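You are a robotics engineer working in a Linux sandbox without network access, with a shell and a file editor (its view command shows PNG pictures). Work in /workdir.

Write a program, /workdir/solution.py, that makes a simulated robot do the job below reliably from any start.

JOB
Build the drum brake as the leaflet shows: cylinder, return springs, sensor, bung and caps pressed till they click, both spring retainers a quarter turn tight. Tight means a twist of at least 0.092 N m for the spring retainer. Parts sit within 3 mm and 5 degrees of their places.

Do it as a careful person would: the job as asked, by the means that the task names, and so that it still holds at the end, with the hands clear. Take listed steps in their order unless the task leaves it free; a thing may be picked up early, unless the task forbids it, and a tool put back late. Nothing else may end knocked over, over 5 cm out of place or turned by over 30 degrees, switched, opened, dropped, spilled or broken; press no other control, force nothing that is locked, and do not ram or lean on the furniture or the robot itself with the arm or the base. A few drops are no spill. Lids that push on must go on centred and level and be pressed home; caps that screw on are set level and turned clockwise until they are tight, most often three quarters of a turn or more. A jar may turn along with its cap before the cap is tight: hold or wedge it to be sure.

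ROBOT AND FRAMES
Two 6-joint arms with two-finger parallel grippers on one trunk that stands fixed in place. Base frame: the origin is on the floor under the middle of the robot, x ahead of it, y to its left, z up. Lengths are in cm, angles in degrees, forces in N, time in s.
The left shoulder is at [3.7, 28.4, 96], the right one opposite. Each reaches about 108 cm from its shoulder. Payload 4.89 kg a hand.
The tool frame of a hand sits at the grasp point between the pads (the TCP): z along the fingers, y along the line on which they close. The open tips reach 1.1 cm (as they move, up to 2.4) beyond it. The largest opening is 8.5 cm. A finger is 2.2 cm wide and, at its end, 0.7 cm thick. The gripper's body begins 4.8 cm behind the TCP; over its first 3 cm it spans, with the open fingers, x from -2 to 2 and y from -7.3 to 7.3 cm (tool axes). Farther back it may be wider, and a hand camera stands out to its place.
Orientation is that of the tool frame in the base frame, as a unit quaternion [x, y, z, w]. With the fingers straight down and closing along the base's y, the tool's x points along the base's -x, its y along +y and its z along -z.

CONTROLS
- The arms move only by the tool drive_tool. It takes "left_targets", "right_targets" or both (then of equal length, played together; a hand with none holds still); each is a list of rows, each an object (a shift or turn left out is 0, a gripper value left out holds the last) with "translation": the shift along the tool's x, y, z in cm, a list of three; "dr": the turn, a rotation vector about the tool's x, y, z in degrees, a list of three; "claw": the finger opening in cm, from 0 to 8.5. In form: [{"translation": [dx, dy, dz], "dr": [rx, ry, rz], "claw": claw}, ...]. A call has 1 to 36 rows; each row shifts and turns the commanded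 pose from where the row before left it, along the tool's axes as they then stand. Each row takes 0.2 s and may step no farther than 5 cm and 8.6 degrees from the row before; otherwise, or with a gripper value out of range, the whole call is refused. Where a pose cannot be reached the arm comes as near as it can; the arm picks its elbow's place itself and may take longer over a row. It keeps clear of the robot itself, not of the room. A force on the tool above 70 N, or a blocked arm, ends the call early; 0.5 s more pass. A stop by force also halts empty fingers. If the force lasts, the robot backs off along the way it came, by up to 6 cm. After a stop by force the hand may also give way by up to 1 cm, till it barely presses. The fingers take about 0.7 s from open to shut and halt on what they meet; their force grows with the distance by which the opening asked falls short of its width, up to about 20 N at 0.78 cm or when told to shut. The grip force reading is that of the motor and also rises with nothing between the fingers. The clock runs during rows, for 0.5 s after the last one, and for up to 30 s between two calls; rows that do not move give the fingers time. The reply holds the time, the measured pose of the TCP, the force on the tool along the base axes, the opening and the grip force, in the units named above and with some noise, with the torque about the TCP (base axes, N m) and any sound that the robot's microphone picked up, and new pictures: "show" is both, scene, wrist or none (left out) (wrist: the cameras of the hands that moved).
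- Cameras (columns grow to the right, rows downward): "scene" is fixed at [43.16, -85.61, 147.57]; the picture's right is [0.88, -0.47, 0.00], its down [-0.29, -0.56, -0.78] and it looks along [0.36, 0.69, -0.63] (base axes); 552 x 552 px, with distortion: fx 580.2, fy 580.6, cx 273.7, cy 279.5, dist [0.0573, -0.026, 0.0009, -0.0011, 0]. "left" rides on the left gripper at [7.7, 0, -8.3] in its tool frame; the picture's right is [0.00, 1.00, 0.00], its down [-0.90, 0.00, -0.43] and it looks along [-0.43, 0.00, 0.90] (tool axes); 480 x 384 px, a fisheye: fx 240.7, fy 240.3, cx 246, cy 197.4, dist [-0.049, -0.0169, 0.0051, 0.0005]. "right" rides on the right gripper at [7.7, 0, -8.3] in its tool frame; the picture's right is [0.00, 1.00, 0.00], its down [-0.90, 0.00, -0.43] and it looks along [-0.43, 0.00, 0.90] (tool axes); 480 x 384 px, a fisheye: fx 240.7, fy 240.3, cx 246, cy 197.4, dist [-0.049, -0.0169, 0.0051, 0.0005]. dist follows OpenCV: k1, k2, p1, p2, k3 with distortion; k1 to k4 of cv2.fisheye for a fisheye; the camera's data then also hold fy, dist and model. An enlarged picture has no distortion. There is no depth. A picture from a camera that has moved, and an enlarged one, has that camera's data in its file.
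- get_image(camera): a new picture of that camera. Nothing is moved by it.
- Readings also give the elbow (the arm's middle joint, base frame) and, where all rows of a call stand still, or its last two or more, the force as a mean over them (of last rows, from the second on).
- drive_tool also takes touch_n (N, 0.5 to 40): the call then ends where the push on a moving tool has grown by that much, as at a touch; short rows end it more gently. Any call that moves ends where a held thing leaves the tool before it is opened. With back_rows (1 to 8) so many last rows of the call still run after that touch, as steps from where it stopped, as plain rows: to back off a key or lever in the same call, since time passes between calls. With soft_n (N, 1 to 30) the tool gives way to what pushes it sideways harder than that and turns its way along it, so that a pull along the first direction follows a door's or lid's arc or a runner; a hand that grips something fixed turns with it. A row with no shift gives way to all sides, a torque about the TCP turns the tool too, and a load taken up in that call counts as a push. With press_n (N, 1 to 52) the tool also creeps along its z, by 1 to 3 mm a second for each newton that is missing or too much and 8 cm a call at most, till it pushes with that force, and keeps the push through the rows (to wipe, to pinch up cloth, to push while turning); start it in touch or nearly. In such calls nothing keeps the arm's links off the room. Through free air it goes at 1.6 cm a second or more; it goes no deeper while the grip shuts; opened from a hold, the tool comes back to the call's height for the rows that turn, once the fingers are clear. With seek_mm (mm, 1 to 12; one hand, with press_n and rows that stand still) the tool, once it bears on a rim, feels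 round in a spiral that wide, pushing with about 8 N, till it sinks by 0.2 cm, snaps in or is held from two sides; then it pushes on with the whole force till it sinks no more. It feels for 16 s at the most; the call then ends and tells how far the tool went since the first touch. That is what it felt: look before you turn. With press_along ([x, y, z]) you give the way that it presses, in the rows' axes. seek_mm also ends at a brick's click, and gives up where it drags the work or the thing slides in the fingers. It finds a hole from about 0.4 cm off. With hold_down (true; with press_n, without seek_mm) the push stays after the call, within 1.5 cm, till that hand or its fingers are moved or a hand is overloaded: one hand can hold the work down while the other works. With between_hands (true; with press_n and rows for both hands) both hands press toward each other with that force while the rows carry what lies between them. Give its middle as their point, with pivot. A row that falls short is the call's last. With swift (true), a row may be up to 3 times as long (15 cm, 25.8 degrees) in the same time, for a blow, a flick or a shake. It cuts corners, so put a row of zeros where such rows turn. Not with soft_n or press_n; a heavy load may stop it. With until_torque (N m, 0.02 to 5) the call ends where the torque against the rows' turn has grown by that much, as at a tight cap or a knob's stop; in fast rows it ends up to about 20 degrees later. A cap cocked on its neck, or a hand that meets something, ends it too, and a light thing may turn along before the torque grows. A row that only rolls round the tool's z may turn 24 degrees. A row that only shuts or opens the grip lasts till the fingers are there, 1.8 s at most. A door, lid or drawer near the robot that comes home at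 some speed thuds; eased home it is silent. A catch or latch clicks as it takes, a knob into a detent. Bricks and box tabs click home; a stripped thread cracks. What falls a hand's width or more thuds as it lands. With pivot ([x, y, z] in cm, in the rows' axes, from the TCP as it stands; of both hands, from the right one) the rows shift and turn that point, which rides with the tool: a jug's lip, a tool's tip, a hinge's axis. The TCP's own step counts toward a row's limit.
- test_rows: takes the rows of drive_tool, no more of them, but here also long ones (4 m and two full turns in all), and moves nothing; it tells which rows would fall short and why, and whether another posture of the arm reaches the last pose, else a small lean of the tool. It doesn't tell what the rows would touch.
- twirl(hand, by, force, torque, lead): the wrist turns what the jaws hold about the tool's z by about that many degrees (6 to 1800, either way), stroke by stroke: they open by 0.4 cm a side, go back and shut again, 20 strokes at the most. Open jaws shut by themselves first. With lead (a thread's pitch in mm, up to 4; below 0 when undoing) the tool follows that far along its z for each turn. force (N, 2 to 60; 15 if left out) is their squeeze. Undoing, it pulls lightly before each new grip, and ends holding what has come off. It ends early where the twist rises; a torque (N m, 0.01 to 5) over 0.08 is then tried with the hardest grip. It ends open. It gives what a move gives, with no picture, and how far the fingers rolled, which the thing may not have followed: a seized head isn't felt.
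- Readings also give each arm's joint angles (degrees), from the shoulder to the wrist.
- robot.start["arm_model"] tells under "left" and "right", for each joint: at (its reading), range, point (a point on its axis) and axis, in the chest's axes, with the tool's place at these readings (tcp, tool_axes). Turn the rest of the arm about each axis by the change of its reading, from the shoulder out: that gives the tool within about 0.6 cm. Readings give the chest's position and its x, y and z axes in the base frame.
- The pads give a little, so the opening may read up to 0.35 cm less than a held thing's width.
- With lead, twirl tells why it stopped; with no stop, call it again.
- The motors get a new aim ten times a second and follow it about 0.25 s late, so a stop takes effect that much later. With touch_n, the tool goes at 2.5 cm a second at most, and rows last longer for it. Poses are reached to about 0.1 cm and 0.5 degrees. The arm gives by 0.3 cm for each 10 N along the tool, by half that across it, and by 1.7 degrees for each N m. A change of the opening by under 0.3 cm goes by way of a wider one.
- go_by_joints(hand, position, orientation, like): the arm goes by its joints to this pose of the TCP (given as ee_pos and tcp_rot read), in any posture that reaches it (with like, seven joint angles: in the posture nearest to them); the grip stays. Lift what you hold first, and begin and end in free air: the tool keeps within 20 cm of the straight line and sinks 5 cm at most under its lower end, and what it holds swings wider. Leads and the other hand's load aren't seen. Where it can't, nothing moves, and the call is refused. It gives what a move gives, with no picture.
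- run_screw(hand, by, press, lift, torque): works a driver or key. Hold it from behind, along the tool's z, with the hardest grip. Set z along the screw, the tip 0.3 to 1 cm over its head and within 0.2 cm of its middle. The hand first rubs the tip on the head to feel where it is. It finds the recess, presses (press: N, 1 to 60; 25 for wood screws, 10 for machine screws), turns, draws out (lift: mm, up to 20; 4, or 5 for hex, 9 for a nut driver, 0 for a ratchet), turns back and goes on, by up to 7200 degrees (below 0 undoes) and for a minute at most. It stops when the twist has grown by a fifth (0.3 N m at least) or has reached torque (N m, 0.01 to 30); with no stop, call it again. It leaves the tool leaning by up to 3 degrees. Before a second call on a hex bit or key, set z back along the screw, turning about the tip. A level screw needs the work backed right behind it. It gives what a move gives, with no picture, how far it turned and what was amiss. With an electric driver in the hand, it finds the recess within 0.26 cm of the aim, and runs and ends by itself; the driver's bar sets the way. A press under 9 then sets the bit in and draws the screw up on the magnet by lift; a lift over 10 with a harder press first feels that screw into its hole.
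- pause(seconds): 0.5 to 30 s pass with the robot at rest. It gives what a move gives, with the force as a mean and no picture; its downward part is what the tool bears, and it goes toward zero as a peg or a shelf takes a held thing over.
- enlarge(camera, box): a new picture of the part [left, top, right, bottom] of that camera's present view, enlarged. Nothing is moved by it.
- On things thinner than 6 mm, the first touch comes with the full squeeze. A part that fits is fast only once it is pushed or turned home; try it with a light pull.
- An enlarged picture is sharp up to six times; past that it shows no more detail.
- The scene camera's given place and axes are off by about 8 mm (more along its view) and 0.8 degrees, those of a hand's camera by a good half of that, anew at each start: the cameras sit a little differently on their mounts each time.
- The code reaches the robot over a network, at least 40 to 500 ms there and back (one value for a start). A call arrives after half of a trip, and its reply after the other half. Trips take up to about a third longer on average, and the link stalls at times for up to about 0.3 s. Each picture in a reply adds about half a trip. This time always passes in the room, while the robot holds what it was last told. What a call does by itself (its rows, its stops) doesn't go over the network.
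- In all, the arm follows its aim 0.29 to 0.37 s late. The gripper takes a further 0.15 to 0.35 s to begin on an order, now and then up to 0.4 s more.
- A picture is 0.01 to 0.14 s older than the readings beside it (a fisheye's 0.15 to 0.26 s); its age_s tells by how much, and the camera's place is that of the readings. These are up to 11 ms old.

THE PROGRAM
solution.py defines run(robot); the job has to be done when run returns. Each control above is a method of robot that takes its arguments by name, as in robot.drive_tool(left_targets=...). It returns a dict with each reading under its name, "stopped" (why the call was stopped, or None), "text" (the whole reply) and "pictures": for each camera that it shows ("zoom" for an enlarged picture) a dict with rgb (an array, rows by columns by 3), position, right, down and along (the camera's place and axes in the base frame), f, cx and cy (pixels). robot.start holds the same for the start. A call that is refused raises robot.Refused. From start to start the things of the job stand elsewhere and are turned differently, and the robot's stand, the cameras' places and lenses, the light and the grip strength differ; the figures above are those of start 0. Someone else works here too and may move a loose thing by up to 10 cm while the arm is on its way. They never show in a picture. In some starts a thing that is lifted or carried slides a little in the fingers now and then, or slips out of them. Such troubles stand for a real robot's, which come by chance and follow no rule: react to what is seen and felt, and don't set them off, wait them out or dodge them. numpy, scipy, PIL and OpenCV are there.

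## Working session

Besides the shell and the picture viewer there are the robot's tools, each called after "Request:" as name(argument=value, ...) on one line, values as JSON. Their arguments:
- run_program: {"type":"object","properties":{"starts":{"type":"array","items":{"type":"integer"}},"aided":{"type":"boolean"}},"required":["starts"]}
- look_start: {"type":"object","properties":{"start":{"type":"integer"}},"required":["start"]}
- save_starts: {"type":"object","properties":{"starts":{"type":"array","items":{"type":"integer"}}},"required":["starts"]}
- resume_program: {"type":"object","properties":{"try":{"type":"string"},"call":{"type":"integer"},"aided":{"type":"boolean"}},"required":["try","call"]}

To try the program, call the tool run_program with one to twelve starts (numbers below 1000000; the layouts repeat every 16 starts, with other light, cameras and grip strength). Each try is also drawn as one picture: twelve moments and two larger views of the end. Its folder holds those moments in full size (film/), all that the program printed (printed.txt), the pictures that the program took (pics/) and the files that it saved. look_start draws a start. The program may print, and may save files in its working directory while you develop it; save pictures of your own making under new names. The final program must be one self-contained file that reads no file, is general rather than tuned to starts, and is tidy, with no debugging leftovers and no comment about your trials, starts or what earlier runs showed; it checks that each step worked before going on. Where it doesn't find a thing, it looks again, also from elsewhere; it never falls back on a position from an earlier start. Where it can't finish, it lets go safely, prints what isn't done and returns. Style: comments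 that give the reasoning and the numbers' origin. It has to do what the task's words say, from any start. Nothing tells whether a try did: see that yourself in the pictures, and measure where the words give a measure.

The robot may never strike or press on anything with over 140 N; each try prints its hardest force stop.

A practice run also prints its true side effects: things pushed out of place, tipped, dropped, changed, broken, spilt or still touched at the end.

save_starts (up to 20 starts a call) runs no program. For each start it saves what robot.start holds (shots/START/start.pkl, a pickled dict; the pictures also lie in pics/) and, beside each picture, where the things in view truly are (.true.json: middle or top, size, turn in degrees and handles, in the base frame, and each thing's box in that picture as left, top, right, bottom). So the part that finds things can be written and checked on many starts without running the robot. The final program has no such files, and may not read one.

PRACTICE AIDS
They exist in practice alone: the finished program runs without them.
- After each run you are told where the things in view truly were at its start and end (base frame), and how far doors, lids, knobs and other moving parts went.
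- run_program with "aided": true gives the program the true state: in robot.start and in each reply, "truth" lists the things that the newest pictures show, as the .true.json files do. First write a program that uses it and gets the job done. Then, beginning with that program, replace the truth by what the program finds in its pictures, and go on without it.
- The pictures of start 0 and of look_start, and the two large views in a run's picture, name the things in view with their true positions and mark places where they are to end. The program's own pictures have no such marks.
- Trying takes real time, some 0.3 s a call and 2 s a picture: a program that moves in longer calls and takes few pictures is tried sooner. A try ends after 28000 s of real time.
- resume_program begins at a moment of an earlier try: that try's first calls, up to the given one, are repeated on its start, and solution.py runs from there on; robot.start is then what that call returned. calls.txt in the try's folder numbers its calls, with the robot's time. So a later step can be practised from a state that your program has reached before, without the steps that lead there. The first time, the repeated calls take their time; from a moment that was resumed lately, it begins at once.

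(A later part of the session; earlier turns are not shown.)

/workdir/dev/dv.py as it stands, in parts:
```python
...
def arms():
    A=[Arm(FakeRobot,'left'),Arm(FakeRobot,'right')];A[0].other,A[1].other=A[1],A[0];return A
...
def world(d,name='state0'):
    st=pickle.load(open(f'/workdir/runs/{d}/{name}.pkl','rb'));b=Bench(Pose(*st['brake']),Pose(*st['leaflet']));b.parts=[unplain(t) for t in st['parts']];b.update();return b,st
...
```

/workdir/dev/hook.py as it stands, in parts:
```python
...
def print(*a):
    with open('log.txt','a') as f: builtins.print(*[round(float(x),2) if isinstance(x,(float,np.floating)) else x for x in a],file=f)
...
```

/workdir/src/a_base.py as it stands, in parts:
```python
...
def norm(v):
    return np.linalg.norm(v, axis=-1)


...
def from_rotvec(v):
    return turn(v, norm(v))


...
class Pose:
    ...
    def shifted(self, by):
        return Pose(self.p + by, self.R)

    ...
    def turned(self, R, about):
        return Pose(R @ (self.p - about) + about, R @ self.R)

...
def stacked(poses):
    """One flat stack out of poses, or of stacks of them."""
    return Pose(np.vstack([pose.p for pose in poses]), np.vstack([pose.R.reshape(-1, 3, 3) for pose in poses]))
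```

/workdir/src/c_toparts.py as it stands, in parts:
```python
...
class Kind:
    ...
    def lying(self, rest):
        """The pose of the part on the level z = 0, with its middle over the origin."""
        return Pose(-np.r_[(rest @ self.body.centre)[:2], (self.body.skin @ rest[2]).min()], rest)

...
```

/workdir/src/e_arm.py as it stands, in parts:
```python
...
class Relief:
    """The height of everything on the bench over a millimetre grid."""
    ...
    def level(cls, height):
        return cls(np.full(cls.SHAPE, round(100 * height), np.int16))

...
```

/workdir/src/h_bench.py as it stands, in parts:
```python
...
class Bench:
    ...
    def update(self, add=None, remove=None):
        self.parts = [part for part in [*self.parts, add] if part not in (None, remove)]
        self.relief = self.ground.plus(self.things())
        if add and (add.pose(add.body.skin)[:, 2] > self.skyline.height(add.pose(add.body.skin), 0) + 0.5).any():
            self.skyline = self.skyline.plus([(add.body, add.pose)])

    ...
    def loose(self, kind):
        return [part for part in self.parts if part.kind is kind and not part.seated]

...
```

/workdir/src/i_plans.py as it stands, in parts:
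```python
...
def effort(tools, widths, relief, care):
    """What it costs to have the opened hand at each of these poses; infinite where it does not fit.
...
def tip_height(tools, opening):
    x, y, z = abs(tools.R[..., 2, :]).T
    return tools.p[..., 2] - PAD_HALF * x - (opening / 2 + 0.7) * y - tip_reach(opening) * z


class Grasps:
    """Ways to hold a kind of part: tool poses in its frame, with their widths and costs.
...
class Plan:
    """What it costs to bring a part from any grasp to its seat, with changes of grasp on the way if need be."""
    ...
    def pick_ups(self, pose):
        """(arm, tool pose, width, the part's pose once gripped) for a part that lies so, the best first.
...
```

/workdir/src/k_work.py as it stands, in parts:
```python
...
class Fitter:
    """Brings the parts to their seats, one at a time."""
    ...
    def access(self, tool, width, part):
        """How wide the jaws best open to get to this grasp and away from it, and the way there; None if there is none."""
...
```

```bash
cd /workdir; cat src/i_plans.py
```

```text
# ---------------------------------------------------------------------------- choosing grasps

SLACK = 0.5   # the least by which the jaws open wider than the part
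AWAY = 12     # from so far back a hand goes straight along its fingers to get close to the other
CHANGE = 5.0  # the cost of setting a part down or handing it over; a hand that leans by 35 degrees costs 1


def leaning(tools):
    """The cost of a leaning hand; it may not lean so far that one finger has to get under the part."""
    tilt = angle(tools.z, -Z)
    return np.where((tilt < 62) & (abs(tools.R[..., 2, 1]) < 0.6), (tilt / 35) ** 2, np.inf)


def effort(tools, widths, relief, care):
    """What it costs to have the opened hand at each of these poses; infinite where it does not fit.

    care is the cost of each millimetre by which the fingers come closer than two to something.
    """
    lean = leaning(tools)
    cost = np.full(len(lean), np.inf)
    for width in np.unique(widths):
        hand = hand_at(round(width + SLACK, 1))
        fit = np.flatnonzero((widths == width) & np.isfinite(lean))
        for points, around, under in ((hand.corners, 0, 0), (hand.rest, 0.9, 0.5), (hand.fingers, 0, 0)):
            fit = fit[relief.gaps(tools[fit], points, around) > under]
        cost[fit] = lean[fit]
        for around, under, more in ((0.5, 0.1, 0.7), (0.2, 0.1, care), (0.1, 0.05, care)):
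            fit = fit[relief.gaps(tools[fit], hand.fingers, around) < under]
            cost[fit] += more
    return cost


def grasps_on(kind, grip):
    """Tool poses that put the pads on a grip's line, and their costs: a long bite near the balance holds best."""
    length, along, tip = norm(grip.b - grip.a), unit(grip.b - grip.a), tip_reach(grip.width)
    if length > 2.5:
        choices = np.linspace(0, 1, int(length / 0.8) | 1)[1:-1], [0], (0.25, 0.38, 0.6, 1.0)
    else:
        choices = [0.5], np.linspace(-1.12, 1.12, 9) if kind not in SHOES else [0], (-0.2, 0.05, 0.25, 0.4, 0.6, 0.95)
    pitches = [90] if kind.round and grip.closing[2] else range(0, 360, 15)  # about its axis, all are the same
    share, aside, depth, pitch = lattice(*choices, np.radians(pitches)).T[..., None]
    if length > 2.5:  # on a thin bar, only the corner of a leaning pad can reach past the middle
        corner = (0.4 - PAD_HALF * abs(np.cos(pitch))) / np.maximum(abs(np.sin(pitch)), 0.1)
        depth = np.where(depth < 0.3, np.minimum(depth, corner), depth)
    R = frame(grip.closing, np.cos(pitch) * along + np.sin(pitch) * np.cross(grip.closing, along))
    middle = grip.a + share * length * along
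    tools = Pose(middle - aside * R[..., 0] - (tip - depth) * R[..., 2], R)
    line = tools.inv(stations(grip.a, grip.b, 0.05))
    inside = np.minimum(PAD_HALF - abs(line[..., 0]), tip - line[..., 2])
    cover, bite = 0.05 * (inside > 0.05).sum(1), inside.max(1)
    good = np.flatnonzero((cover > min(0.4 * length, 0.6)) & (bite > 0.22) & ((length <= 2.5) | (abs(tools.z @ along) < 0.75)))
    skin = kind.body.skin
    wider = skin[abs((skin - grip.a) @ grip.closing) > grip.width / 2 + 0.05]
    points = tools[good].inv(np.vstack([thinned(skin, 40), thinned(wider, 500)]))
    hands = [hand_at(round(grip.width + more, 1)).whole for more in (0.3, SLACK + 0.3)]
    good = good[np.all([hand.distance(points, 0.1).min(1) > 0.06 for hand in hands], 0)]
    lever = norm(np.cross(middle[good] - kind.balance, grip.closing)) + abs(aside[good, 0])
    return tools[good], grip.cost + 0.8 / np.minimum(cover[good], 2) + 0.4 / np.minimum(bite[good], 0.8) + 0.35 * lever


def all_ways(kind, pose, tools):
    """These grasps on a part at this pose, for every turn of it that looks the same."""
    return stacked([pose @ same @ tools for same in kind.turns])


def tip_height(tools, opening):
    x, y, z = abs(tools.R[..., 2, :]).T
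    return tools.p[..., 2] - PAD_HALF * x - (opening / 2 + 0.7) * y - tip_reach(opening) * z


class Grasps:
    """Ways to hold a kind of part: tool poses in its frame, with their widths and costs.

    taking and leaving are the costs, by rest, turn and grasp, of taking the part from the bare
    bench and of leaving it there. It may be let go a few mm up, where a finger is in the way.
    """

    def __init__(self, kind, tools, widths, costs):
        self.tools, self.widths, self.costs = stacked(tools), np.hstack(widths), np.hstack(costs)
        self.taking, self.leaving = np.zeros((2, len(kind.rests), len(kind.turns), len(self.costs)), np.float32)
        for (i, rest), (j, same) in itertools.product(enumerate(kind.rests), enumerate(kind.turns)):
            poses = kind.lying(rest) @ same @ self.tools
            fall = np.maximum(0.1 - tip_height(poses, self.widths + SLACK), 0)
            self.taking[i, j] = np.where(fall == 0, leaning(poses), np.inf)
            self.leaving[i, j] = np.where(fall < 0.8, leaning(poses) + 3 * fall, np.inf)


@functools.lru_cache(maxsize=1)
def all_grasps(kind):
    flips = [Pose()] if kind.round else [Pose(), Pose(R=turn(Z, 180))]
    return Grasps(kind, *zip(*[(tools @ flip, np.full(len(costs), grip.width), costs)
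                               for grip in kind.grips for tools, costs in [grasps_on(kind, grip)] for flip in flips]))


def side_by_side(givers, takers):
    """Which pairs of grasps on one part are likely to leave each other room, at the fingertips and at the palms."""
    tips, palms = (cdist(givers.advanced(length).p, takers.advanced(length).p) for length in (2.4, -6))
    return (abs(givers.z @ takers.z.T + 0.3) < 0.5) & (tips > 3.2) & (palms > 12.6)


class Plan:
    """What it costs to bring a part from any grasp to its seat, with changes of grasp on the way if need be."""

    def __init__(self, kind, seat, arms, bench):
        self.kind, self.seat, self.arms, self.bench = kind, seat, arms, bench
        self.grasps = grasps = all_grasps(kind)
        seating, taking, leaving = self.seating(grasps)[1].min(1), grasps.taking.min(1), grasps.leaving.min(1)
        self.value = grasps.costs + seating  # by arm and grasp
        for _ in range(3):
            self.onward = CHANGE + (taking + self.value.min(0)).min(1)  # by rest
            by_bench = (leaving + self.onward[:, None]).min(0)
            by_hand = [self.handing(value) for value in self.value[::-1]]
            self.value = grasps.costs + np.minimum(np.minimum(seating, by_bench), by_hand)

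    def handing(self, value):
        """For each grasp, the cost of going on by the other hand, whose grasps have this value."""
        tools = self.grasps.tools
        takers = cheapest(value)[0]
        takers = takers[np.unique(np.c_[3 * tools.z, tools.advanced(2).p / 1.5][takers].round(), axis=0, return_index=True)[1]]
        cost = np.full(len(value), np.inf)
        for some in np.array_split(takers, 1 + len(takers) // 30):
            cost = np.minimum(cost, np.where(side_by_side(tools, tools[some]), value[some], np.inf).min(1, initial=np.inf))
        return CHANGE + cost

    def efforts(self, tools, widths, care=CHANGE, space=None):
        """By arm and pose."""
        cost = effort(tools, np.resize(widths, len(tools.p)), space or self.bench.relief, care)
        fit = np.isfinite(cost)
        costs = np.tile(cost, (2, 1))
        for arm, own in zip(self.arms, costs):
            own[fit] += arm.strain(tools[fit], self.bench.relief)
        return costs

    def seating(self, grasps, care=CHANGE):
        """The tool's poses at the seat, and their costs by arm, turn and grasp."""
        goals = all_ways(self.kind, self.seat, grasps.tools)
        costs = 1.5 * self.efforts(goals, grasps.widths, care).reshape(2, len(self.kind.turns), -1)
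        if self.kind is RETAINER:  # the last joint does the twisting
            costs[..., (angle(grasps.tools.z, -Z) > 8) | (norm(grasps.tools.p[:, :2]) > 0.5)] = np.inf
        if self.kind is PISTON:  # wrist and camera keep to their side, as the other hand steadies the cylinder
            crowding = self.seat.inv(goals([(-5.5, 0, -8.3), (10, 0, -8.3)]))[..., 2].min(1) < -1.5 + care / 5
            costs[:, crowding.reshape(costs.shape[1:])] = costs[int(self.seat.z @ Y > 0)] = np.inf
        return goals, costs

    def pick_ups(self, pose):
        """(arm, tool pose, width, the part's pose once gripped) for a part that lies so, the best first.

        Where there is no plain way, the part is taken askew, and the jaws turn it as they shut; or the fingers reach in under something.
        """
        square, widths = all_ways(self.kind, pose, self.grasps.tools), self.grasps.widths
        for space, askew in itertools.product((self.bench.relief, self.bench.hollows()), (0, 20, -20, 40, -40, 55, -55)):
            tools = Pose(square.advanced(2).p, turn(Z, askew) @ square.R).advanced(-2)
            costs = self.efforts(tools, widths, space=space) + np.tile(self.value, len(self.kind.turns))
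            for arm, i in itertools.islice(zip(*cheapest(costs)), 400):
                gripped = tools[i] @ square[i].inv @ pose
                if not askew or space.gap(gripped(self.kind.body.skin), 0.2) > -0.25:
                    yield self.arms[arm], tools[i], widths[i % len(widths)], gripped

    def pushes(self):
        """(arm, tool pose) with the shut fingertips on top of the seated part, the best first."""
        azimuth, elevation, spin = lattice(range(0, 360, 30), (89, 75, 62), range(0, 360, 30)).T
        axes = frame(bearing(spin), sight_line(azimuth, elevation))
        tools = Pose(self.seat(self.kind.body.high * Z) - tip_reach(0) * axes[..., 2], axes)
        return ((self.arms[arm], tools[i]) for arm, i in zip(*cheapest(self.efforts(tools.shifted(0.6 * Z), 0))))

    def next_step(self, arm, width):
        """What is best done with the part as this arm holds it now: the tool's pose at the seat, a rest, or None to hand it over."""
        held, own = Grasps(self.kind, [arm.hold.inv], [width], [0]), self.arms.index(arm)
        goals, seating = self.seating(held, care=0.4)
        seating = seating[own, :, 0]
        leaving = held.leaving[..., 0] + self.onward[:, None]
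        handing = CHANGE + np.where(side_by_side(held.tools, self.grasps.tools)[0], self.value[1 - own], np.inf)
        best = min(seating.min(), leaving.min(), handing.min())
        if np.isinf(best):
            raise Trouble('it lies badly in the fingers')
        if best == seating.min():
            return 'seat', goals[seating.argmin()]
        if best == handing.min():
            return 'hand over', first(self.meetings(arm, handing), 'the other hand cannot take it')
        rest, same = np.unravel_index(leaving.argmin(), leaving.shape)
        return 'set down', first(self.spots(arm, width, rest, self.kind.turns[same]), 'there is no room to set it down')

    def spots(self, arm, width, rest, same):
        """Tool poses that leave the part at a free place on the bench, from where it can be taken in a better way."""
        bench, grasps, lying = self.bench, self.grasps, self.kind.lying(self.kind.rests[rest])
        tool = lying @ same @ arm.hold.inv
        tool = tool.shifted(max(0.16 - tip_height(tool, width + SLACK), 0) * Z)
        costs = self.value[:, None] + grasps.taking[rest]
        taker, again, grasp = np.unravel_index(costs.argmin(), costs.shape)
        x, y, z, yaw = lattice(np.arange(-56, 57, 2), np.arange(BENCH_FRONT + 5, 14, 2), [BENCH], np.arange(0, 360, 30)).T
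        places = Pose(bench.brake(np.c_[x, y, z]), frame(bearing(yaw), Z))
        footprint = lying(thinned(self.kind.body.skin, 60))
        free = np.flatnonzero(bench.relief.gaps(places, footprint, 1.5) > -0.1)
        places, y = places[free], y[free]
        edge = (places(footprint)[..., 0] - bench.brake.p[0] - BENCH_FRONT).min(1)
        costs = (self.efforts(places @ tool, width)[self.arms.index(arm)]
                 + self.efforts(places @ (lying @ self.kind.turns[again] @ grasps.tools[grasp]), grasps.widths[grasp])[taker]
                 + norm(places.p - bench.brake.p) / 30 + (bench.relief.gaps(places, footprint, 3.5) < -0.1)
                 + np.where(edge > 2, 8 / np.maximum(edge, 2), np.inf))
        return (places[i] @ tool for i in cheapest(costs)[0])

    def meetings(self, giver, costs):
        """(giver's pose, taker's grasp, width) for a hand-over, with both hands leaning alike toward each other."""
        taker, held, skyline = giver.other, giver.hold.inv, self.bench.skyline
        for i in cheapest(costs)[0][:300]:
            grasp, width = self.grasps.tools[i], self.grasps.widths[i]
            hand, relative = hand_at(round(width + 1.6, 1)), giver.hold @ grasp
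            points = np.vstack([relative.advanced(-back)(np.vstack([hand.fingers, hand.rest])) for back in (0, 2)])
            if giver.hand.whole.distance(points).min() < 0.3:
                continue
            x, y, z, yaw, lean = lattice(range(-20, 21, 10), (-10, -4), (12, 16, 20), range(-40, 41, 20), (-20, 0, 20)).T
            across = bearing(yaw + 90 * giver.side)
            axes = frame(across, np.tan(np.radians(lean))[:, None] * np.cross(across, Z) - Z)
            givers = Pose(self.bench.brake(np.c_[x, y, z]), axes @ frame(grasp.z - held.z, grasp.z + held.z).T @ held.R)
            takers = givers @ relative
            ease = giver.strain(givers, skyline) + taker.strain(takers, skyline) + z / 8 + abs(lean) / 20 + abs(x) / 100
            for j in cheapest(ease)[0][:100]:
                if (min(giver.headroom(givers[j], skyline), taker.headroom(takers[j], skyline)) > 1.5
                        and giver.room(givers[j]) > 5 and taker.room(takers[j].advanced(-AWAY), givers[j]) > 2
                        and not giver.hindered(givers[j], skyline)
                        and not taker.hindered(takers[j].advanced(-AWAY), skyline, givers[j])):
                    yield givers[j], grasp, width
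```

```bash
cd /workdir; grep -n -B8 -A14 "no room to set" runs/031_start49/log.txt runs/031_start53/log.txt | cut -d- -f3- | cut -c1-170; echo; awk '/^== green/{f=1} /^== hold/{f=0} f' runs/031_start49/log.txt | cut -c1-170; echo; awk '/^== red/{f=1} /^== green/{f=0} f' runs/031_start50/log.txt | cut -c1-200; echo;  awk '/^== silver/{f=1} /^== strut/{f=0} f' runs/031_start51/log.txt | cut -c1-170
```

```text
  slid 0.01 0.74 0.81
   down [0.03 0.   0.79] [ 1.6  4.1 -1.4] 
   p6 [ 0.01 -0.01  0.12] [2.6 3.  0.8] 
  check 0.8 [ 0.06 -0.04  0.05] [0.6  1.71 0.  ]
== spring retainer 624 1759.9 pic 176
  pre right [-0.11 -0.69 -0.71] 3.19 0.0 0.77 0.97 0.05 0.53
  insp 0.76 0.74 0.98 [0.01 0.02 0.06] [-2.36  5.83  0.2 ] w 1.97
!! TROUBLE 635 1795.7 pic 179 ['next_step', 'first'] [array([ 58.1 ,  55.86, 104.16]), array([ 73.53, -15.83,  89.71])] truly [[76.5, -61.9, 74.4], [73.5, -15.7, 87.4]]
runs/031_start49/log.txt:175:spring retainer: there is no room to set it down
  follow 179 spring r 0.65 -> spring r 0.7 [ 68.28 -26.66  74.5 ] 1.0
  pre right [-0.01 -0.02 -1.  ] 3.92 0.0 0.69 1.0 0.02 0.0
  insp 0.68 0.64 0.99 [-0.03 -0.01  0.01] [-1.18 -0.51 -0.08] w 1.97
  step seat
  slid 0.01 0.63 0.69
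   down [ 0.02 -0.02  0.25] [-0.4  2.9  1.1] 
   p6 [ 0.02 -0.03  0.25] [-0.5  2.   5.2] 
  twist [0.06 0.05 0.09 0.1  0.07 0.1  0.08 0.1  0.08 0.22]
  check 0.73 [0.   0.02 0.04] [0.22 0.24 0.  ]
== spring retainer 679 1885.6 pic 187
  pre right [-0.01 -0.01 -1.  ] 3.93 0.0 0.7 1.0 0.04 0.01
  insp 0.67 0.6 0.98 [-0.09 -0.08  0.07] [-0.95 -0.14  0.36] w 2.0
  step seat
  slid 0.01 0.61 0.71

   down [-0.   -0.    0.21] [ 4.5 -1.3  0.6] 
   p6 [-0.   -0.    0.21] [ 1.2 -1.5  5.3] 
  twist [ 0.09  0.1   0.05  0.09  0.1   0.08  0.06  0.1   0.09  0.03 -0.05  0.07  0.13 -0.02  0.09  0.07 -0.01  0.21  0.3 ]
  check 0.67 [ 0.04  0.04 -0.01] [-0.12  0.24  0.  ]
== pawl 607 1508.9 pic 171
  pre right [ 0.22  0.5  -0.84] 2.32 0.0 0.84 0.98 0.06 0.04
  insp 0.73 0.7 0.7 [-0.05  0.06 -0.  ] [-1.02  0.22  1.39] w 0.27
!! TROUBLE 618 1544.6 pic 174 ['next_step', 'first'] [array([ 58.16,  55.57, 104.02]), array([ 73.6 , -11.  ,  90.15])] truly [[75.9, -12.3, 90.0]]
runs/031_start53/log.txt:162:pawl: there is no room to set it down
  follow 174 pawl 0.76 -> pawl 0.7 [ 64.06 -23.17  74.82] -0.01
  pre right [-0.38 -0.1  -0.92] 2.3 0.0 0.87 0.99 0.14 0.32
  insp 0.72 0.67 0.9 [0.08 0.05 0.32] [1.27 0.79 0.11] w 0.28
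  step hand over
  insp 0.67 0.66 0.87 [-0.08  0.06  0.02] [ 0.02 -0.32  0.45] w 1.47
  step seat
  slid 0.01 0.67 0.61
   down [-0.03  0.    0.02] [-0.5 -0.1  0.3] 
   p6 [-0.02 -0.01  0.01] [-1.3  0.6  6. ] 
  check 0.66 [-0.01 -0.03 -0.09] [ 4.01  3.39 -0.04]
== lever 663 1676.9 pic 184
  pre right [-0. -0. -1.] 3.41 0.0 0.58 1.0 0.04 0.21
  insp 0.62 0.58 0.79 [-0.02 -0.11 -0.02] [ 0.29  0.3  -0.01] w 1.49
  step seat

== green return spring 381 1047.7 pic 117
  pre left [ 0.44  0.07 -0.89] 2.28 0.0 0.57 1.0 0.16 0.07
  insp 0.57 0.54 0.81 [-0.02  0.08 -0.12] [-6.59  1.24  0.14] w 1.16
  step seat
  slid 0.03 0.62 0.58
   down [-0.18 -0.07  0.57] [-1.2 -0.3  1.5] 
   p6 [-0.18 -0.07  0.52] [-1.6  1.2  5.6] 
   p12 [-0.17 -0.08  0.42] [-3.5 -0.2 11.7] 
   seek [-0.13 -0.4   0.32] [1.2 2.9 6. ] 
  insp 0.63 0.63 0.79 [-0.04  0.1  -0.22] [-14.4    0.12   0.34] w 1.12
  step set down
  follow 123 green re 0.71 -> green re 0.75 [90.97  6.94 74.58] 0.02
  pre left [-0.04 -0.26 -0.97] 3.09 0.0 0.64 1.0 0.03 0.09
  insp 0.71 0.7 0.8 [-0.01  0.04 -0.01] [ 1.91  0.17 -0.99] w 1.11
  step hand over
  insp 0.66 0.61 0.86 [ 0.   -0.11 -0.04] [-1.87 -0.05  0.17] w 1.1
  step hand over
  insp 0.67 0.58 0.62 [-0.15 -0.   -0.02] [-2.52  0.26  1.45] w 1.18
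  step hand over
  insp 0.67 0.54 0.89 [-0.07 -0.01 -0.03] [-3.27  0.21 -0.93] w 1.16
  step seat
  slid 0.14 0.55 0.45
!! TROUBLE 469 1337.4 pic 135 [] [array([ 57.95,  56.19, 104.02]), array([73.64, -7.85, 86.3 ])] truly [[73.8, -10.9, 83.6]]
green return spring: it would not go in
  follow 135 green re 0.75 -> green re 0.17 [66.24  2.82 74.45] 0.21
  follow 139 green re 0.74 -> green re 0.73 [65.84  1.43 74.47] 0.39
  pre left [-0.01 -0.13 -0.99] 3.04 0.0 0.64 1.0 0.05 0.05
  insp 0.66 0.62 0.79 [-0.11 -0.16  0.11] [-0.14 -0.25 -0.03] w 1.15
  step set down
  follow 144 green re 0.73 -> green re 0.14 [70.66  9.15 74.66] -0.17
  follow 148 green re 0.75 -> green re 0.67 [69.48  9.01 74.49] 0.4
  pre right [-0.11 -0.   -0.99] 3.02 0.0 0.65 1.0 0.04 0.2
  ## 522 1491.4  stopped in row 10 (right hand): the held thing left the tool; the commanded pose is now the measured one 8.48 0.0
!! TROUBLE 522 1491.4 pic 151 ['inspect', 'travel', 'move', 'drive'] [array([ 57.93,  56.12, 103.92]), array([71.19,  2.8 , 86.75])] truly [[73.8, 7.0, 74.5]]
green return spring: it slipped out of the fingers
  follow 151 green re 0.67 -> green re 0.53 [73.8   6.6  74.73] -0.5
  pre left [-0.01  0.   -1.  ] 3.07 0.0 0.65 1.0 0.25 0.06
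!! TROUBLE 531 1514.7 pic 154 ['pick'] [array([73.19,  7.26, 80.36]), array([ 57.87, -55.92, 104.  ])] truly [[73.8, 7.0, 74.5]]
green return spring: it is not where it was seen
  follow 154 green re 0.53 -> green re 0.71 [73.78  7.03 74.58] -0.03
  pre left [ 0.03  0.   -1.  ] 3.07 0.0 0.82 1.0 0.03 0.03
  insp 0.75 0.74 0.77 [-0.03 -0.11 -0.04] [-2.95  0.06  0.04] w 1.07
  step hand over
  insp 0.65 0.6 0.86 [-0.04  0.03  0.01] [-1.1  -0.16 -0.11] w 1.14
  step seat
  slid 0.04 0.6 0.48
   down [-0.1   0.02  0.09] [ 1.8 -0.1  1.2] 
  ## 567 1619.4 snap None 8.49 1.14
   p6 [ 0.03  0.04 -0.05] [ 3.1 -1.5  4.4] CLICK
  check 0.44 [ 0.01 -0.    0.06] [-1.92 -0.11 -0.22]

== red return spring 430 1113.1 pic 135
  pre left [ 0.15  0.14 -0.98] 3.05 0.0 0.79 1.0 0.02 0.11
  ## 437 1132.1  stopped in row 22 (left hand): the held thing left the tool; the commanded pose is now the measured one 0.0 8.48
!! TROUBLE 437 1132.1 pic 136 ['inspect', 'travel', 'move', 'drive'] [array([80.53,  8.5 , 87.63]), array([ 57.69, -55.8 , 103.9 ])] truly [[84.3, 14.3, 74.8]]
red return spring: it slipped out of the fingers
  follow 136 red retu 0.79 -> red retu 0.75 [84.43 14.43 74.56] -0.73
!! TROUBLE 443 1139.8 pic 138 ['pick', 'first'] [array([84.19, 10.31, 94.78]), array([ 57.73, -55.76, 103.9 ])] truly [[84.3, 14.3, 74.8]]
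red return spring: no hand can get at it
  follow 138 red retu 0.75 -> red retu 0.79 [84.32 14.25 74.84] -0.72
  pre left [-0.01 -0.01 -1.  ] 3.08 0.0 0.85 1.0 0.03 0.05
  insp 0.72 0.65 0.79 [-0.02 -0.02 -0.  ] [ 1.69 -0.2  -0.1 ] w 1.06
  step hand over
  insp 0.72 0.7 0.87 [0.04 0.03 0.03] [ 0.06 -0.19 -0.09] w 1.09
  step seat
  slid 0.02 0.73 0.63
  ## 480 1243.7 snap None 8.53 1.09
   down [-0.01 -0.05  0.  ] [-1.1 -0.9  0.5] CLICK
   p6 [-0.01 -0.05  0.  ] [-1.5 -1.5  6.1] CLICK
  check 0.49 [0.02 0.   0.04] [-2.26 -0.17 -0.09]

== silver shoe 336 938.6 pic 106
  pre left [-0. -0. -1.] 6.69 0.0 0.63 0.98 0.03 0.22
  insp 0.58 0.58 0.77 [-0.02  0.01  0.05] [ 0.12 -0.14 -0.4 ] w 4.59
  step seat
  slid 0.02 0.62 0.6
   down [ 0.1  -0.02  2.97] [-0.6  0.4 -3. ] 
   p6 [ 0.11 -0.01  2.21] [-3.5 -0.4 -0.8] 
   p6 [ 0.1  -0.01  1.67] [-4.7 -0.8 -0.6] 
   p6 [ 0.14 -0.03  1.17] [-5.8 -0.9 -0.8] 
   p6 [ 0.11 -0.02  0.59] [-4.2 -0.9 -1.1] 
  ## 358 1005.2 pop stopped in row 3 (left hand): it sank and bears again, or is held from two sides; the commanded pose is now th 4.59 8.53
   seek [ 0.15 -0.06 -0.07] [-2.   0.8  1.2] 
  check 0.68 [-0.    0.08 -0.  ] [ 0.1   0.08 -0.53]
   top sensor 8 [-0.16 -0.07 -0.01] False
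   top sensor 16 [-0.16 -0.08 -0.02] False
  ## 372 1035.9 snap None 0.01 8.53
   top wheel cylinder 8 [0.15 0.19 0.08] True
```

```bash
cd /workdir; cat dev/dv.py | cut -c1-220; cat > /tmp/a.py <<'E'
for run_,st_,kind,rv,dp,w in (('031_start49','state624',RETAINER,(-2.36,5.83,.2),(.01,.02,.06),1.94),('031_start53','state607',PAWL,(-1.02,.22,1.39),(-.05,.06,0),.32)):
    bench,st=world(run_,st_);A=arms()
    seat=bench.brake@kind.seats[0];plan=Plan(kind,seat,A,bench)
    part=min(bench.loose(kind),key=lambda p:norm(p.middle-seat.p));bench.update(remove=part)
    F=Fitter.__new__(Fitter);F.bench=bench;F.arms=A
    arm,tool,width,g=next(c for c in plan.pick_ups(part.pose) if F.access(*c[1:3],part));print(arm.name,tool.z,width,part.middle)
    h=tool.inv@g;arm.hold=h.turned(Rotation.from_rotvec(rv,degrees=True).as_matrix(),h(kind.body.centre)).shifted(np.array(dp));arm.part=part;arm.opening=width
    held=Grasps(kind,[arm.hold.inv],[width],[0]);leaving=held.leaving[...,0]+plan.onward[:,None];print(leaving.min(1))
    rest,same=np.unravel_index(leaving.argmin(),leaving.shape);lying=kind.lying(kind.rests[rest])
    t=lying@kind.turns[same]@arm.hold.inv;t=t.shifted(max(0.16 - tip_height(t, width + SLACK), 0) * Z)
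    costs=plan.value[:,None]+plan.grasps.taking[rest];taker,again,grasp=np.unravel_index(costs.argmin(),costs.shape)
    t2=lying@kind.turns[again]@plan.grasps.tools[grasp]
    print(t.z,t.R[:,0],t2.z,t2.R[:,0],effort(stacked([t,t2]),np.array([width,plan.grasps.widths[grasp]]),Relief.level(0),5))
E
./dv < /tmp/a.py
```

```text
import glob,pickle,json,sys,os,time
for _f in sorted(glob.glob('/workdir/src/*.py')): exec(compile(open(_f).read(),_f,'exec'))
from PIL import Image
from sheet import sheet
np.set_printoptions(precision=3,suppress=True,linewidth=170,legacy='1.25')
CAL=pickle.load(open('/workdir/dev/cal.pkl','rb'))
if 'View' not in globals():
  class View:
    def __init__(s,pic,eye): s.rgb=pic['rgb'];s.eye=eye;s.f=np.array([pic['f'],pic.get('fy',pic['f'])]);s.c=np.array([pic['cx'],pic['cy']])
    def project(s,P):
        c=s.eye.inv(P);return c[...,:2]/c[...,2:]*s.f+s.c
def lv(f,s=0):
    p=pickle.load(open(f if f[0]=='/' else '/workdir/runs/'+f+'.pkl','rb'));m,Q=CAL[s][p['hand']]
    T=Pose(p['tcp'],Rotation.from_quat(p['quat']).as_matrix())
    v=View(p,T@Pose(m,Q.as_matrix()));v.tool=T;v.width=p.get('width',8.5);return v
def grid(v,o,ex,ey,xr,yr,s,step=1,gam=.7):
    """ex to the right, ey up"""
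    xs=np.arange(xr[0],xr[1],1/s);ys=np.arange(yr[1],yr[0],-1/s);u,w=np.meshgrid(xs,ys)
    m=v.project(np.array(o)+u[...,None]*np.array(ex)+w[...,None]*np.array(ey)).astype('f4')
    im=cv2.remap(v.rgb,m,None,cv2.INTER_CUBIC);im=(255*(im/255.)**gam).astype('u1');ov=im.copy()
    for a in np.arange(np.ceil(xr[0]/step)*step,xr[1],step): x=int(round((a-xr[0])*s));cv2.line(ov,(x,0),(x,9999),(0,255,255));cv2.putText(im,f'{a:g}',(x+1,10),0,.35,(255,0,0))
    for a in np.arange(np.ceil(yr[0]/step)*step,yr[1],step): y=int(round((yr[1]-a)*s));cv2.line(ov,(0,y),(9999,y),(0,255,255));cv2.putText(im,f'{a:g}',(0,y-1),0,.35,(255,0,0))
    return cv2.addWeighted(im,.75,ov,.25,0)
def pack(ims,W=1600,out='/workdir/pics/s.png'):
    x=y=h=0;pos=[]
    for im in ims:
        if x+im.shape[1]>W and x: x=0;y+=h+3;h=0
        pos.append((x,y));x+=im.shape[1]+3;h=max(h,im.shape[0])
    C=np.zeros((y+h,max(p[0]+i.shape[1] for p,i in zip(pos,ims)),3),'u1')
    for (x,y),im in zip(pos,ims): C[y:y+im.shape[0],x:x+im.shape[1]]=im
    Image.fromarray(C).save(out)
def sdir(s): return glob.glob(f'/workdir/runs/00[89]_start{s}')[0]
def mosaic0(s,res=8):
    hub=CAL[s]['hub'];xs=np.arange(38,-28,-1/res);ys=np.arange(62,-64,-1/res)
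    G=np.stack(np.meshgrid(xs+hub[0],ys+hub[1],[75.],indexing='ij'),-1)[:,:,0];best=np.full(G.shape[:2],1e9);out=np.zeros(G.shape,'u1')
    for f in sorted(glob.glob(sdir(s)+'/tile*.pkl')):
        v=lv(f,s);m=v.project(G).astype('f4');c=norm((G-v.eye.p)[...,:2])+.001*np.abs(m-240).max(-1);c[np.abs(m-239.5).max(-1)>238]=1e9
        k=c<best;out[k]=cv2.remap(v.rgb,m,None,cv2.INTER_LINEAR)[k];best[k]=c[k]
    return out
def over(v,items,gam=.7,size=None):
    im=(255*(v.rgb/255.)**gam).astype('u1');k=1
    if size: k=size/im.shape[0];im=cv2.resize(im,None,fx=k,fy=k,interpolation=cv2.INTER_AREA if k<1 else cv2.INTER_CUBIC)
    for b,p in items:
        P,T,w=b.visible_edges(p.inv(v.eye.p),2500)
        for q in (v.project(p(P))+.5)*k-.5:
            if 0<=q[0]<im.shape[1]-1 and 0<=q[1]<im.shape[0]-1: im[int(q[1]+.5),int(q[0]+.5)]=(255,0,255)
    return im
import re
def dimfit(text,cases,rounds=4,reach=.12,step=.1,most=500,fixed=False,prior=.15):
    """text: expression with name=value list first; cases: [(pose,[views])]"""
    head,expr=text.split(';',1);names=[t.split('=')[0].strip() for t in head.split(',')];x=np.array([float(t.split('=')[1]) for t in head.split(',')]);x0=x.copy()
    def solids(x): return eval(expr,{**globals(),**dict(zip(names,x))})
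    def pts(x): return np.vstack([s.pose(np.vstack(list(s.edges(step)))[:,0]) for s in solids(x)])
    from scipy.spatial import cKDTree
    poses=[c[0] for c in cases]
    for it in range(rounds):
        B=Body(solids(x),step);P0=pts(x);tree=cKDTree(P0);D=[]
        for i in range(len(x)):
            for e in(1e-4,-1e-4):
                P1=pts(x+e*np.eye(len(x))[i])
                if len(P1)==len(P0): D.append((P1-P0)/e);break
            else: D.append(P0*0);print('no derivative',names[i])
        D=np.array(D);n=len(x);N=np.zeros((n+6*len(cases),)*2);b=np.zeros(len(N));sc=[]
        r=reach*(1 if it<rounds/2 else .6)
        for k,(c,views) in enumerate(cases):
            if not fixed: f=Fit(B,poses[k],views,(.3,.12) if it==0 else (.08,),most=most);poses[k]=f.pose;sc.append(f.score)
            for v in views:
                p=Probes(B,poses[k],v,r,(),most)
                if not len(p.place): continue
                off,w,met=p.match(poses[k],r/3);idx=tree.query(p.place)[1]
                J=np.zeros((len(off),len(N)));J[:,:n]=np.einsum('kij,ij->ik',D[:,idx],p.across@poses[k].R)
                if not fixed: J[:,n+6*k:n+6*k+6]=np.c_[p.across,np.cross(p.start-poses[k](B.centre),p.across)]
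                N+=J.T@(J*w[:,None]);b+=J.T@(off*w)
        N+=np.eye(len(N))*.05;N[:n,:n]+=np.eye(n)*prior;b[:n]+=prior*(x0-x)
        d=np.linalg.solve(N,b);x=x+d[:n]
        for k in range(len(cases)):
            s=d[n+6*k:n+6*k+6];poses[k]=poses[k].turned(from_rotvec(np.degrees(s[3:])),poses[k](B.centre)).shifted(s[:3])
    print(', '.join(f'{a}={v:.3f}' for a,v in zip(names,x)),np.round(sc,2),[p.p for p in poses[:2]])
    return Body(solids(x),step),poses
def truth(s):
    return json.load(open(glob.glob(f'/workdir/shots/{s%16}/pics/*scene*.true.json')[0]))['things']
def lw(f):
    p=pickle.load(open(f,'rb'));v=View(p,Pose(*p['eye']));v.tool=Pose(*p['tool']);v.screens=[(hand_at(round(w,1)).body,Pose(a,b)) for w,a,b in p['hands']];v.name=os.path.basename(f)[:-4];return v
def lws(pat): return [lw(f) for f in sorted(glob.glob('/workdir/runs/'+pat+'.pkl'))]
def tops(s):
    m,B=pickle.load(open('/workdir/dev/cal2.pkl','rb'))[s];vs=lws(f'01[12]_start{s}/*top*')
    for v in vs: v.eye=v.tool@Pose(*m[v.name.endswith('right')])
    return vs,Pose(*B)
TN={'wheel cylinder':'wheel cylinder','brake piston':'piston','silver brake shoe':'silver shoe','blue brake shoe':'blue shoe','adjuster strut':'strut','yellow hold-down spring':'hold-down spring','handbrake lever':'lever
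def crop(v,items,c,r,size=200,gam=.7):
    uv=v.project(c);h=r/v.pixel_size(c);k=size/(2*h)
    w=View(dict(f=v.f[0]*k,cx=(v.c[0]-uv[0])*k+size/2,cy=(v.c[1]-uv[1])*k+size/2),v.eye)
    w.rgb=cv2.warpAffine(v.rgb,np.array([[k,0,size/2-uv[0]*k],[0,k,size/2-uv[1]*k]]),(size,size),flags=cv2.INTER_CUBIC)
    return over(w,items,gam)
def label(im,t):
    im=np.ascontiguousarray(im);cv2.putText(im,t,(2,11),0,.4,(255,255,255),3);cv2.putText(im,t,(2,11),0,.4,(200,0,0));return im
def scene(s):
    vs,B=tops(s)
    for h in(vs[:6],vs[6:]):
        c=np.median(np.vstack([chroma(v.rgb[::9,::9]).reshape(-1,2) for v in h]),0)
        for v in h: v.cast=c
    mids=[B([-y*sd,x,BENCH+1.3]) for sd in(1,-1) for x,y in ((-9,13),(19,13),(19,32),(19,51),(-9,51),(-9,32))]
    d=pickle.load(open(f'/workdir/dev/det{s}.pkl','rb'));b=Bench(B,Pose(*d[-1]));b.parts=[Part(KINDS[k],Pose(p,R),sc) for k,p,R,sc in d[:-1]]
    return vs,mids,b
def sub(f,a,b):
    f=glob.glob(f'/workdir/src/{f}*')[0];s=open(f).read();assert s.count(a)==1,(f,a,s.count(a));open(f,'w').write(s.replace(a,b))
class FakeRobot:
    start=pickle.load(open('/workdir/shots/0/start.pkl','rb'))
def arms():
    A=[Arm(FakeRobot,'left'),Arm(FakeRobot,'right')];A[0].other,A[1].other=A[1],A[0];return A
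def lw(f):
    p=pickle.load(open(f,'rb'));v=View(p,Pose(*p['eye']));v.cast=p.get('cast');v.tool=Pose(*p['tool']);v.screens=[(hand_at(round(w,1)).body,Pose(a,b)) for w,a,b in p['hands']];v.name=os.path.basename(f)[:-4];return v
def unplain(t):
    p=Part(KINDS[t[0]],Pose(t[1],t[2]),t[3]);p.seated=t[4];return p
def world(d,name='state0'):
    st=pickle.load(open(f'/workdir/runs/{d}/{name}.pkl','rb'));b=Bench(Pose(*st['brake']),Pose(*st['leaflet']));b.parts=[unplain(t) for t in st['parts']];b.update();return b,st
def sweep(d,st,b):
    vs=(lws(d+'/*sweep*') or lws(d+'/*overview*'))[:12]
    for v in vs: v.cast=st['casts'][v.name.endswith('right')]
    return vs,[b.brake([-y*sd,x,BENCH+1.3]) for sd in(1,-1) for x,y in ((-9,13),(19,13),(19,32),(19,51),(-9,51),(-9,32))]
def rss():
right [-0.112 -0.695 -0.711] 1.94 [ 86.347 -39.006  75.012]
[11.219 20.334    inf]
[-0.759 -0.161 -0.631] [ 0.609  0.169 -0.775] [ 0.  0. -1.] [-1.  0. -0.] [inf  0.]
right [ 0.222  0.5   -0.837] 0.32 [ 96.743 -46.436  75.661]
[   inf    inf 17.388    inf]
[ 0.463 -0.696 -0.549] [-0.333  0.437 -0.836] [-0.035  0.05  -0.998] [ 0.57  -0.82  -0.061] [ inf 0.01]
```

```bash
cd /workdir; sed -n '116,160p' src/c_shapes.py; cat src/a_base.py | sed -n '1,145p'
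```

```text
PLATE, TRAYS = plate_body(), trays_body()
STRUT_ROD, STAR_WHEEL = Body([rod((-5.4, 0, 0), (5.4, 0, 0), 0.49)]), Body([rod((-3.8, 0, 0), (-3.4, 0, 0), 0.97)])
BRAKE_TOP = Body([rod(5.4 * Z, 5.45 * Z, PLATE_RADIUS)])
# The leaflet's stand, from the middle of its lower edge: a tent 42 cm wide whose face leans back by
# 30 degrees. The body is a centimetre larger, as its printed frame may be taken for its edge.
LEAFLET_HALF, LEAFLET_SLOPE = 21, turn(X, 60)
LEAFLET = Body([Box((-22, 22), (-1, 31), (0.9, 1), Pose(R=LEAFLET_SLOPE)), Box((-22, 22), (14, 21), (27, 27.1))], step=0.5)


# ---------------------------------------------------------------------------- the hand

PAD_HALF = 1.1


def tip_reach(opening):
    """How far the tips stand out beyond the TCP: the fingers swing on links of 5.7 cm."""
    return 2.4 - 5.715 + np.sqrt(5.715 ** 2 - (opening / 2 - 0.6) ** 2)


class Hand:
    """The gripper at some opening, in the tool's frame."""

    def __init__(self, opening):
        tip, half = tip_reach(opening), opening / 2

        def pair(wide, outer, first, last, inner=0.0):
            return [Box((-wide, wide), (s * (half + inner), s * (half + outer)), (tip - last, tip - first)) for s in (1, -1)]

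        fingers = pair(PAD_HALF, 0.7, 0, 3.8) + pair(0.72, 1.2, 0.62, 1, 0.7) + pair(0.72, 1.33, 1, 3.9, 0.7)
        rest = pair(1.5, 2.9, 3.9, 6.5) + [
            Box((-2, 2), (-half - 4, half + 4), (-5.5, tip - 6.3)), Box((-2, 2), (-7.3, 7.3), (-9.5, -5.5)),
            Box((-5.5, 4), (-4, 4), (-14, -8.3)), Box((4, 10), (-1.5, 1.5), (-11.5, -8.3))]
        self.whole = Body(fingers + rest)
        self.body = Body(fingers + rest[:-2])  # what may stand in a camera's way
        self.fingers, self.rest = surface(fingers, 0.38), surface(rest, 1.2)
        self.corners = surface(fingers, 9)


@functools.lru_cache(maxsize=None)
def hand_at(opening):
    return Hand(opening)
"""Builds the drum brake of the leaflet with two arms and their hand cameras.

Lengths are in cm, angles in degrees, forces in N. Shapes and seats were measured in enlarged
pictures of the parts; where anything lies is found anew at every start, by fitting these
shapes to the edges in the pictures.
"""
import contextlib
import functools
import itertools
import operator

import cv2
import numpy as np
from scipy import ndimage
from scipy.optimize import least_squares, linprog
from scipy.spatial.distance import cdist
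from scipy.spatial.transform import Rotation

X, Y, Z = np.eye(3)


class Trouble(Exception):
    """A step did not work out; the message says what was seen or felt."""


class Missing(Exception):
    """A part is nowhere to be seen, from wherever one looks."""


def first(choices, otherwise):
    for choice in choices:
        return choice
    raise Trouble(otherwise)


# ---------------------------------------------------------------------------- geometry

def norm(v):
    return np.linalg.norm(v, axis=-1)


def dot(a, b):
    return (a * b).sum(-1)


def unit(v):
    v = np.asarray(v, float)
    return v / np.maximum(norm(v), 1e-12)[..., None]


def turn(axis, degrees):
    return cv2.Rodrigues(unit(axis) * np.radians(degrees))[0]


def rotvec(R):
    return Rotation.from_matrix(R).as_rotvec(degrees=True)


def from_rotvec(v):
    return turn(v, norm(v))


def angle(a, b):
    return np.degrees(np.arccos(np.clip(dot(unit(a), unit(b)), -1, 1)))


def heading(v):
    return np.degrees(np.arctan2(v[..., 1], v[..., 0]))


def bearing(degrees):
    """Level unit vectors with these headings."""
    a = np.radians(degrees)
    return np.stack([np.cos(a), np.sin(a), np.zeros_like(a)], -1)


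def swing(a, b):
    """The least rotation that takes direction a to direction b."""
    axis = np.cross(a, b)
    if norm(axis) < 1e-9:
        axis = np.cross(a, X if abs(unit(a)[0]) < 0.9 else Y)
    return turn(axis, angle(a, b))


def frame(y, z):
    """Right-handed axes with this z, and y as near to the given one as can be."""
    x = unit(np.cross(y, z))
    return np.stack(np.broadcast_arrays(x, np.cross(unit(z), x), unit(z)), -1)


def cheapest(costs):
    """The indices of the finite costs, one array for each axis, the lowest cost first."""
    return np.unravel_index(np.argsort(costs, None, kind='stable')[:np.isfinite(costs).sum()], np.shape(costs))


class Pose:
    """A rigid motion, or a stack of them: call it on points, chain it with @."""

    def __init__(self, p=(0, 0, 0), R=np.eye(3)):
        self.p, self.R = np.array(p, float), np.array(R, float)

    def __call__(self, points):
        points = np.asarray(points)
        return points @ self.R.swapaxes(-1, -2) + (self.p[..., None, :] if points.ndim > 1 else self.p)

    def __matmul__(self, other):
        return Pose(self(other.p), self.R @ other.R)

    def __getitem__(self, index):
        return Pose(self.p[index], self.R[index])

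    def batches(self):
        """A long stack, a few poses at a time, to spare the memory."""
        return (self[i:i + 100] for i in range(0, len(self.p), 100))

    @property
    def z(self):
        return self.R[..., 2]

    @property
    def inv(self):
        back = self.R.swapaxes(-1, -2)
        return Pose(-dot(back, self.p[..., None, :]), back)

    def shifted(self, by):
        return Pose(self.p + by, self.R)

    def advanced(self, length):
        return self.shifted(length * self.z)

    def turned(self, R, about):
        return Pose(R @ (self.p - about) + about, R @ self.R)

    def toward(self, other, share):
        return Pose(self.p + share * (other.p - self.p),
                    self.R @ from_rotvec(share * rotvec(self.R.T @ other.R)))

    def gap(self, other):
        """Distance and angle to another pose."""
        return norm(other.p - self.p), norm(rotvec(self.R.T @ other.R))


def stacked(poses):
    """One flat stack out of poses, or of stacks of them."""
    return Pose(np.vstack([pose.p for pose in poses]), np.vstack([pose.R.reshape(-1, 3, 3) for pose in poses]))
```

```bash
cd /workdir; cp -r src dev/src_031; cat src/d_vision.py | sed -n '100,224p'
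```

```text
    """Colour edges as vectors at twice the gradient's angle; a length of 1 is a just clear edge.

    The logarithm makes the contrast independent of the exposure. Most of any picture is plain,
    so the median gradient tells its grain.
    """
    image = cv2.GaussianBlur(np.log(rgb.astype(np.float32) + 30), (0, 0), blur)
    gx, gy = cv2.Scharr(image, -1, 1, 0, scale=1 / 32), cv2.Scharr(image, -1, 0, 1, scale=1 / 32)
    third = np.full((1, 3), 1 / 3, np.float32)
    a, b = cv2.transform(gx * gx - gy * gy, third), cv2.transform(2 * gx * gy, third)
    slope = np.sqrt(cv2.magnitude(a, b)) + 1e-9
    clear = max(0.008, 4 * float(np.median(slope[shown][::7])))
    return cv2.merge([a, b]) / (slope * clear)[..., None]


def variants(kind, pose):
    """Poses that a fit would not find its way to from this one: slid, rolled, tipped, or turned end for end."""
    tipped = [turn(way, degrees) for degrees in (20, 45) for way in bearing(np.arange(0, 360, 60) + degrees)]
    if kind.bar:
        return ([pose @ Pose(R=turn(X, roll)) for roll in range(0, 360, 20)] + [pose @ Pose(R=turn(Z, 180))]
                + [pose @ Pose(along * X) for along in (-1.2, -0.6, 0.6, 1.2)])
    if kind in SHOES:
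        return [pose @ Pose(R=turn(Z, degrees)) for degrees in (0, -4, 4, -8, 8, -12, 12, -16, 16)]
    if kind.round:
        tipped += [turn(X, 180) @ R for R in [np.eye(3), *tipped[6:]]]
    else:
        tipped = [turn(kind.grips[0].b - kind.grips[0].a, roll) for roll in (-45, -20, 20, 45)] + tipped[:6]
    return [pose] + [pose @ Pose().turned(R, kind.body.centre) for R in tipped]


class Probes:
    """Short search lines across a body's edges in one view, with the picture edges they cross."""

    def __init__(self, body, pose, view, reach, screens, most):
        eye = view.eye.p
        place, direction, weight = body.visible_edges(pose.inv(eye), most)
        points, direction = pose(place), direction @ pose.R.T
        across = np.cross(direction, unit(points - eye))
        self.wanted = weight @ norm(across)
        keep = view.shows(points) & (norm(across) > 0.25)
        for other, where in [*screens, *view.screens]:
            keep[keep] = ~other.hides(where.inv(points[keep]), where.inv(eye), 9)
        self.place, self.start = place[keep], points[keep]
        self.weight, self.across = (weight * norm(across))[keep], unit(across[keep])
        self.pixel = view.pixel_size(pose(body.centre))
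        count = int(np.clip(reach / self.pixel, 4, 30))
        shifts = np.linspace(-reach, reach, 2 * count + 1)
        self.shift = np.tile(shifts[1:-1], (len(self.start), 1))
        self.strength = np.zeros_like(self.shift)
        if not keep.any():
            return
        run = unit(view.project(self.start + 0.01 * direction[keep]) - view.project(self.start))
        doubled = np.c_[run[:, 1] ** 2 - run[:, 0] ** 2, -2 * run[:, 0] * run[:, 1]]
        field = view.sample(view.field, self.start[:, None] + shifts[:, None] * self.across[:, None])
        size = norm(field) + 1e-6
        profile = size * np.maximum(np.einsum('ijk,ik->ij', field, doubled) / size, 0) ** 3
        before, here, after = profile[:, :-2], profile[:, 1:-1], profile[:, 2:]
        peak = (here > before) & (here >= after)
        self.shift += peak * (after - before) / np.maximum(2 * here - before - after, 1e-6) * reach / count / 2
        self.strength = peak * here

    def match(self, pose, spread):
        """For each line: how far off the picture's edge is, how much that counts, and how well it is met."""
        spread = max(spread, 1.1 * self.pixel)
        off = self.shift - np.einsum('ij,ij->i', pose(self.place) - self.start, self.across)[:, None]
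        near = np.exp(-0.5 * (off / spread) ** 2)
        clear = self.strength ** 2 / (1 + self.strength ** 2)
        pull = near * clear * np.sqrt(np.minimum(self.strength, 9))  # of two edges, prefer the stronger
        total = pull.sum(1)
        return (pull * off).sum(1) / (total + 1e-9), self.weight * total / (total + 0.25), (near * clear).max(1)


class Fit:
    """The pose near a guess at which a body's edges lie best on those of the views.

    score is the share of the expected edges that the pictures show, weakest the same for the
    worst view, seen the share that nothing hides. belief is (pose, axes, give): a pose that is
    known beforehand, to within so many cm and degrees along and about these axes.
    """

    def __init__(self, body, pose, views, reaches=(0.4, 0.15, 0.08), screens=(), belief=None, most=200):
        for reach in reaches:
            self.probes = [Probes(body, pose, view, reach, screens, most) for view in views]
            for spread in np.geomspace(reach / 2, reach / 6, 5):
                pose = self.improved(body, pose, spread, belief)
        self.pose, self.centre = pose, body.centre
        met = np.array([p.match(pose, 0.03)[2] @ p.weight for p in self.probes])
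        weight = np.array([p.weight.sum() for p in self.probes])
        self.score = met.sum() / (weight.sum() + 1)
        self.weakest = ((met + 3 * self.score) / (weight + 3)).min()
        self.seen = weight.sum() / sum(p.wanted for p in self.probes)

    def misfit(self, pose):
        """Six numbers whose squares add up to how much worse the edges would lie at that pose."""
        off = np.r_[pose(self.centre) - self.pose(self.centre), np.radians(rotvec(pose.R @ self.pose.R.T))]
        return off @ np.linalg.cholesky(self.normal)

    def improved(self, body, pose, spread, belief):
        """One Gauss-Newton step; a little damping stills what the views leave open."""
        centre = pose(body.centre)
        normal = np.diag([0.1] * 3 + [0.02] * 3)
        target = np.zeros(6)
        for probes in self.probes:
            off, weight, _ = probes.match(pose, spread)
            rows = np.c_[probes.across, np.cross(pose(probes.place) - centre, probes.across)]
            normal += rows.T @ (rows * weight[:, None])
            target += rows.T @ (off * weight)
        self.normal = normal.copy()
        if belief:
            known, axes, give = belief
            # edge errors go together along an edge, so one sample counts as good to only 1 mm
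            rows = np.kron(np.eye(2), axes.T) * (0.1 / np.r_[give[:3], np.radians(give[3:])])[:, None]
            off = np.r_[known(body.centre) - centre, np.radians(rotvec(known.R @ pose.R.T))]
            normal += rows.T @ rows
            target += rows.T @ rows @ off
        step = np.linalg.solve(normal, target)
        return pose.turned(from_rotvec(np.degrees(step[3:])), centre).shifted(step[:3])


def right_way_round(kind, pose, views):
    """A strut fits almost as well end for end, so its thin star wheel is looked for by itself at both ends."""
    def wheel(at):
        return Fit(STAR_WHEEL, at, views, (0.15,), [(STRUT_ROD, at)], (at, np.eye(3), (0.02,) * 3 + (0.2,) * 3)).score

    other = pose @ Pose(R=turn(Z, 180))
    return other if kind is STRUT and wheel(other) > wheel(pose) + 0.1 else pose
```

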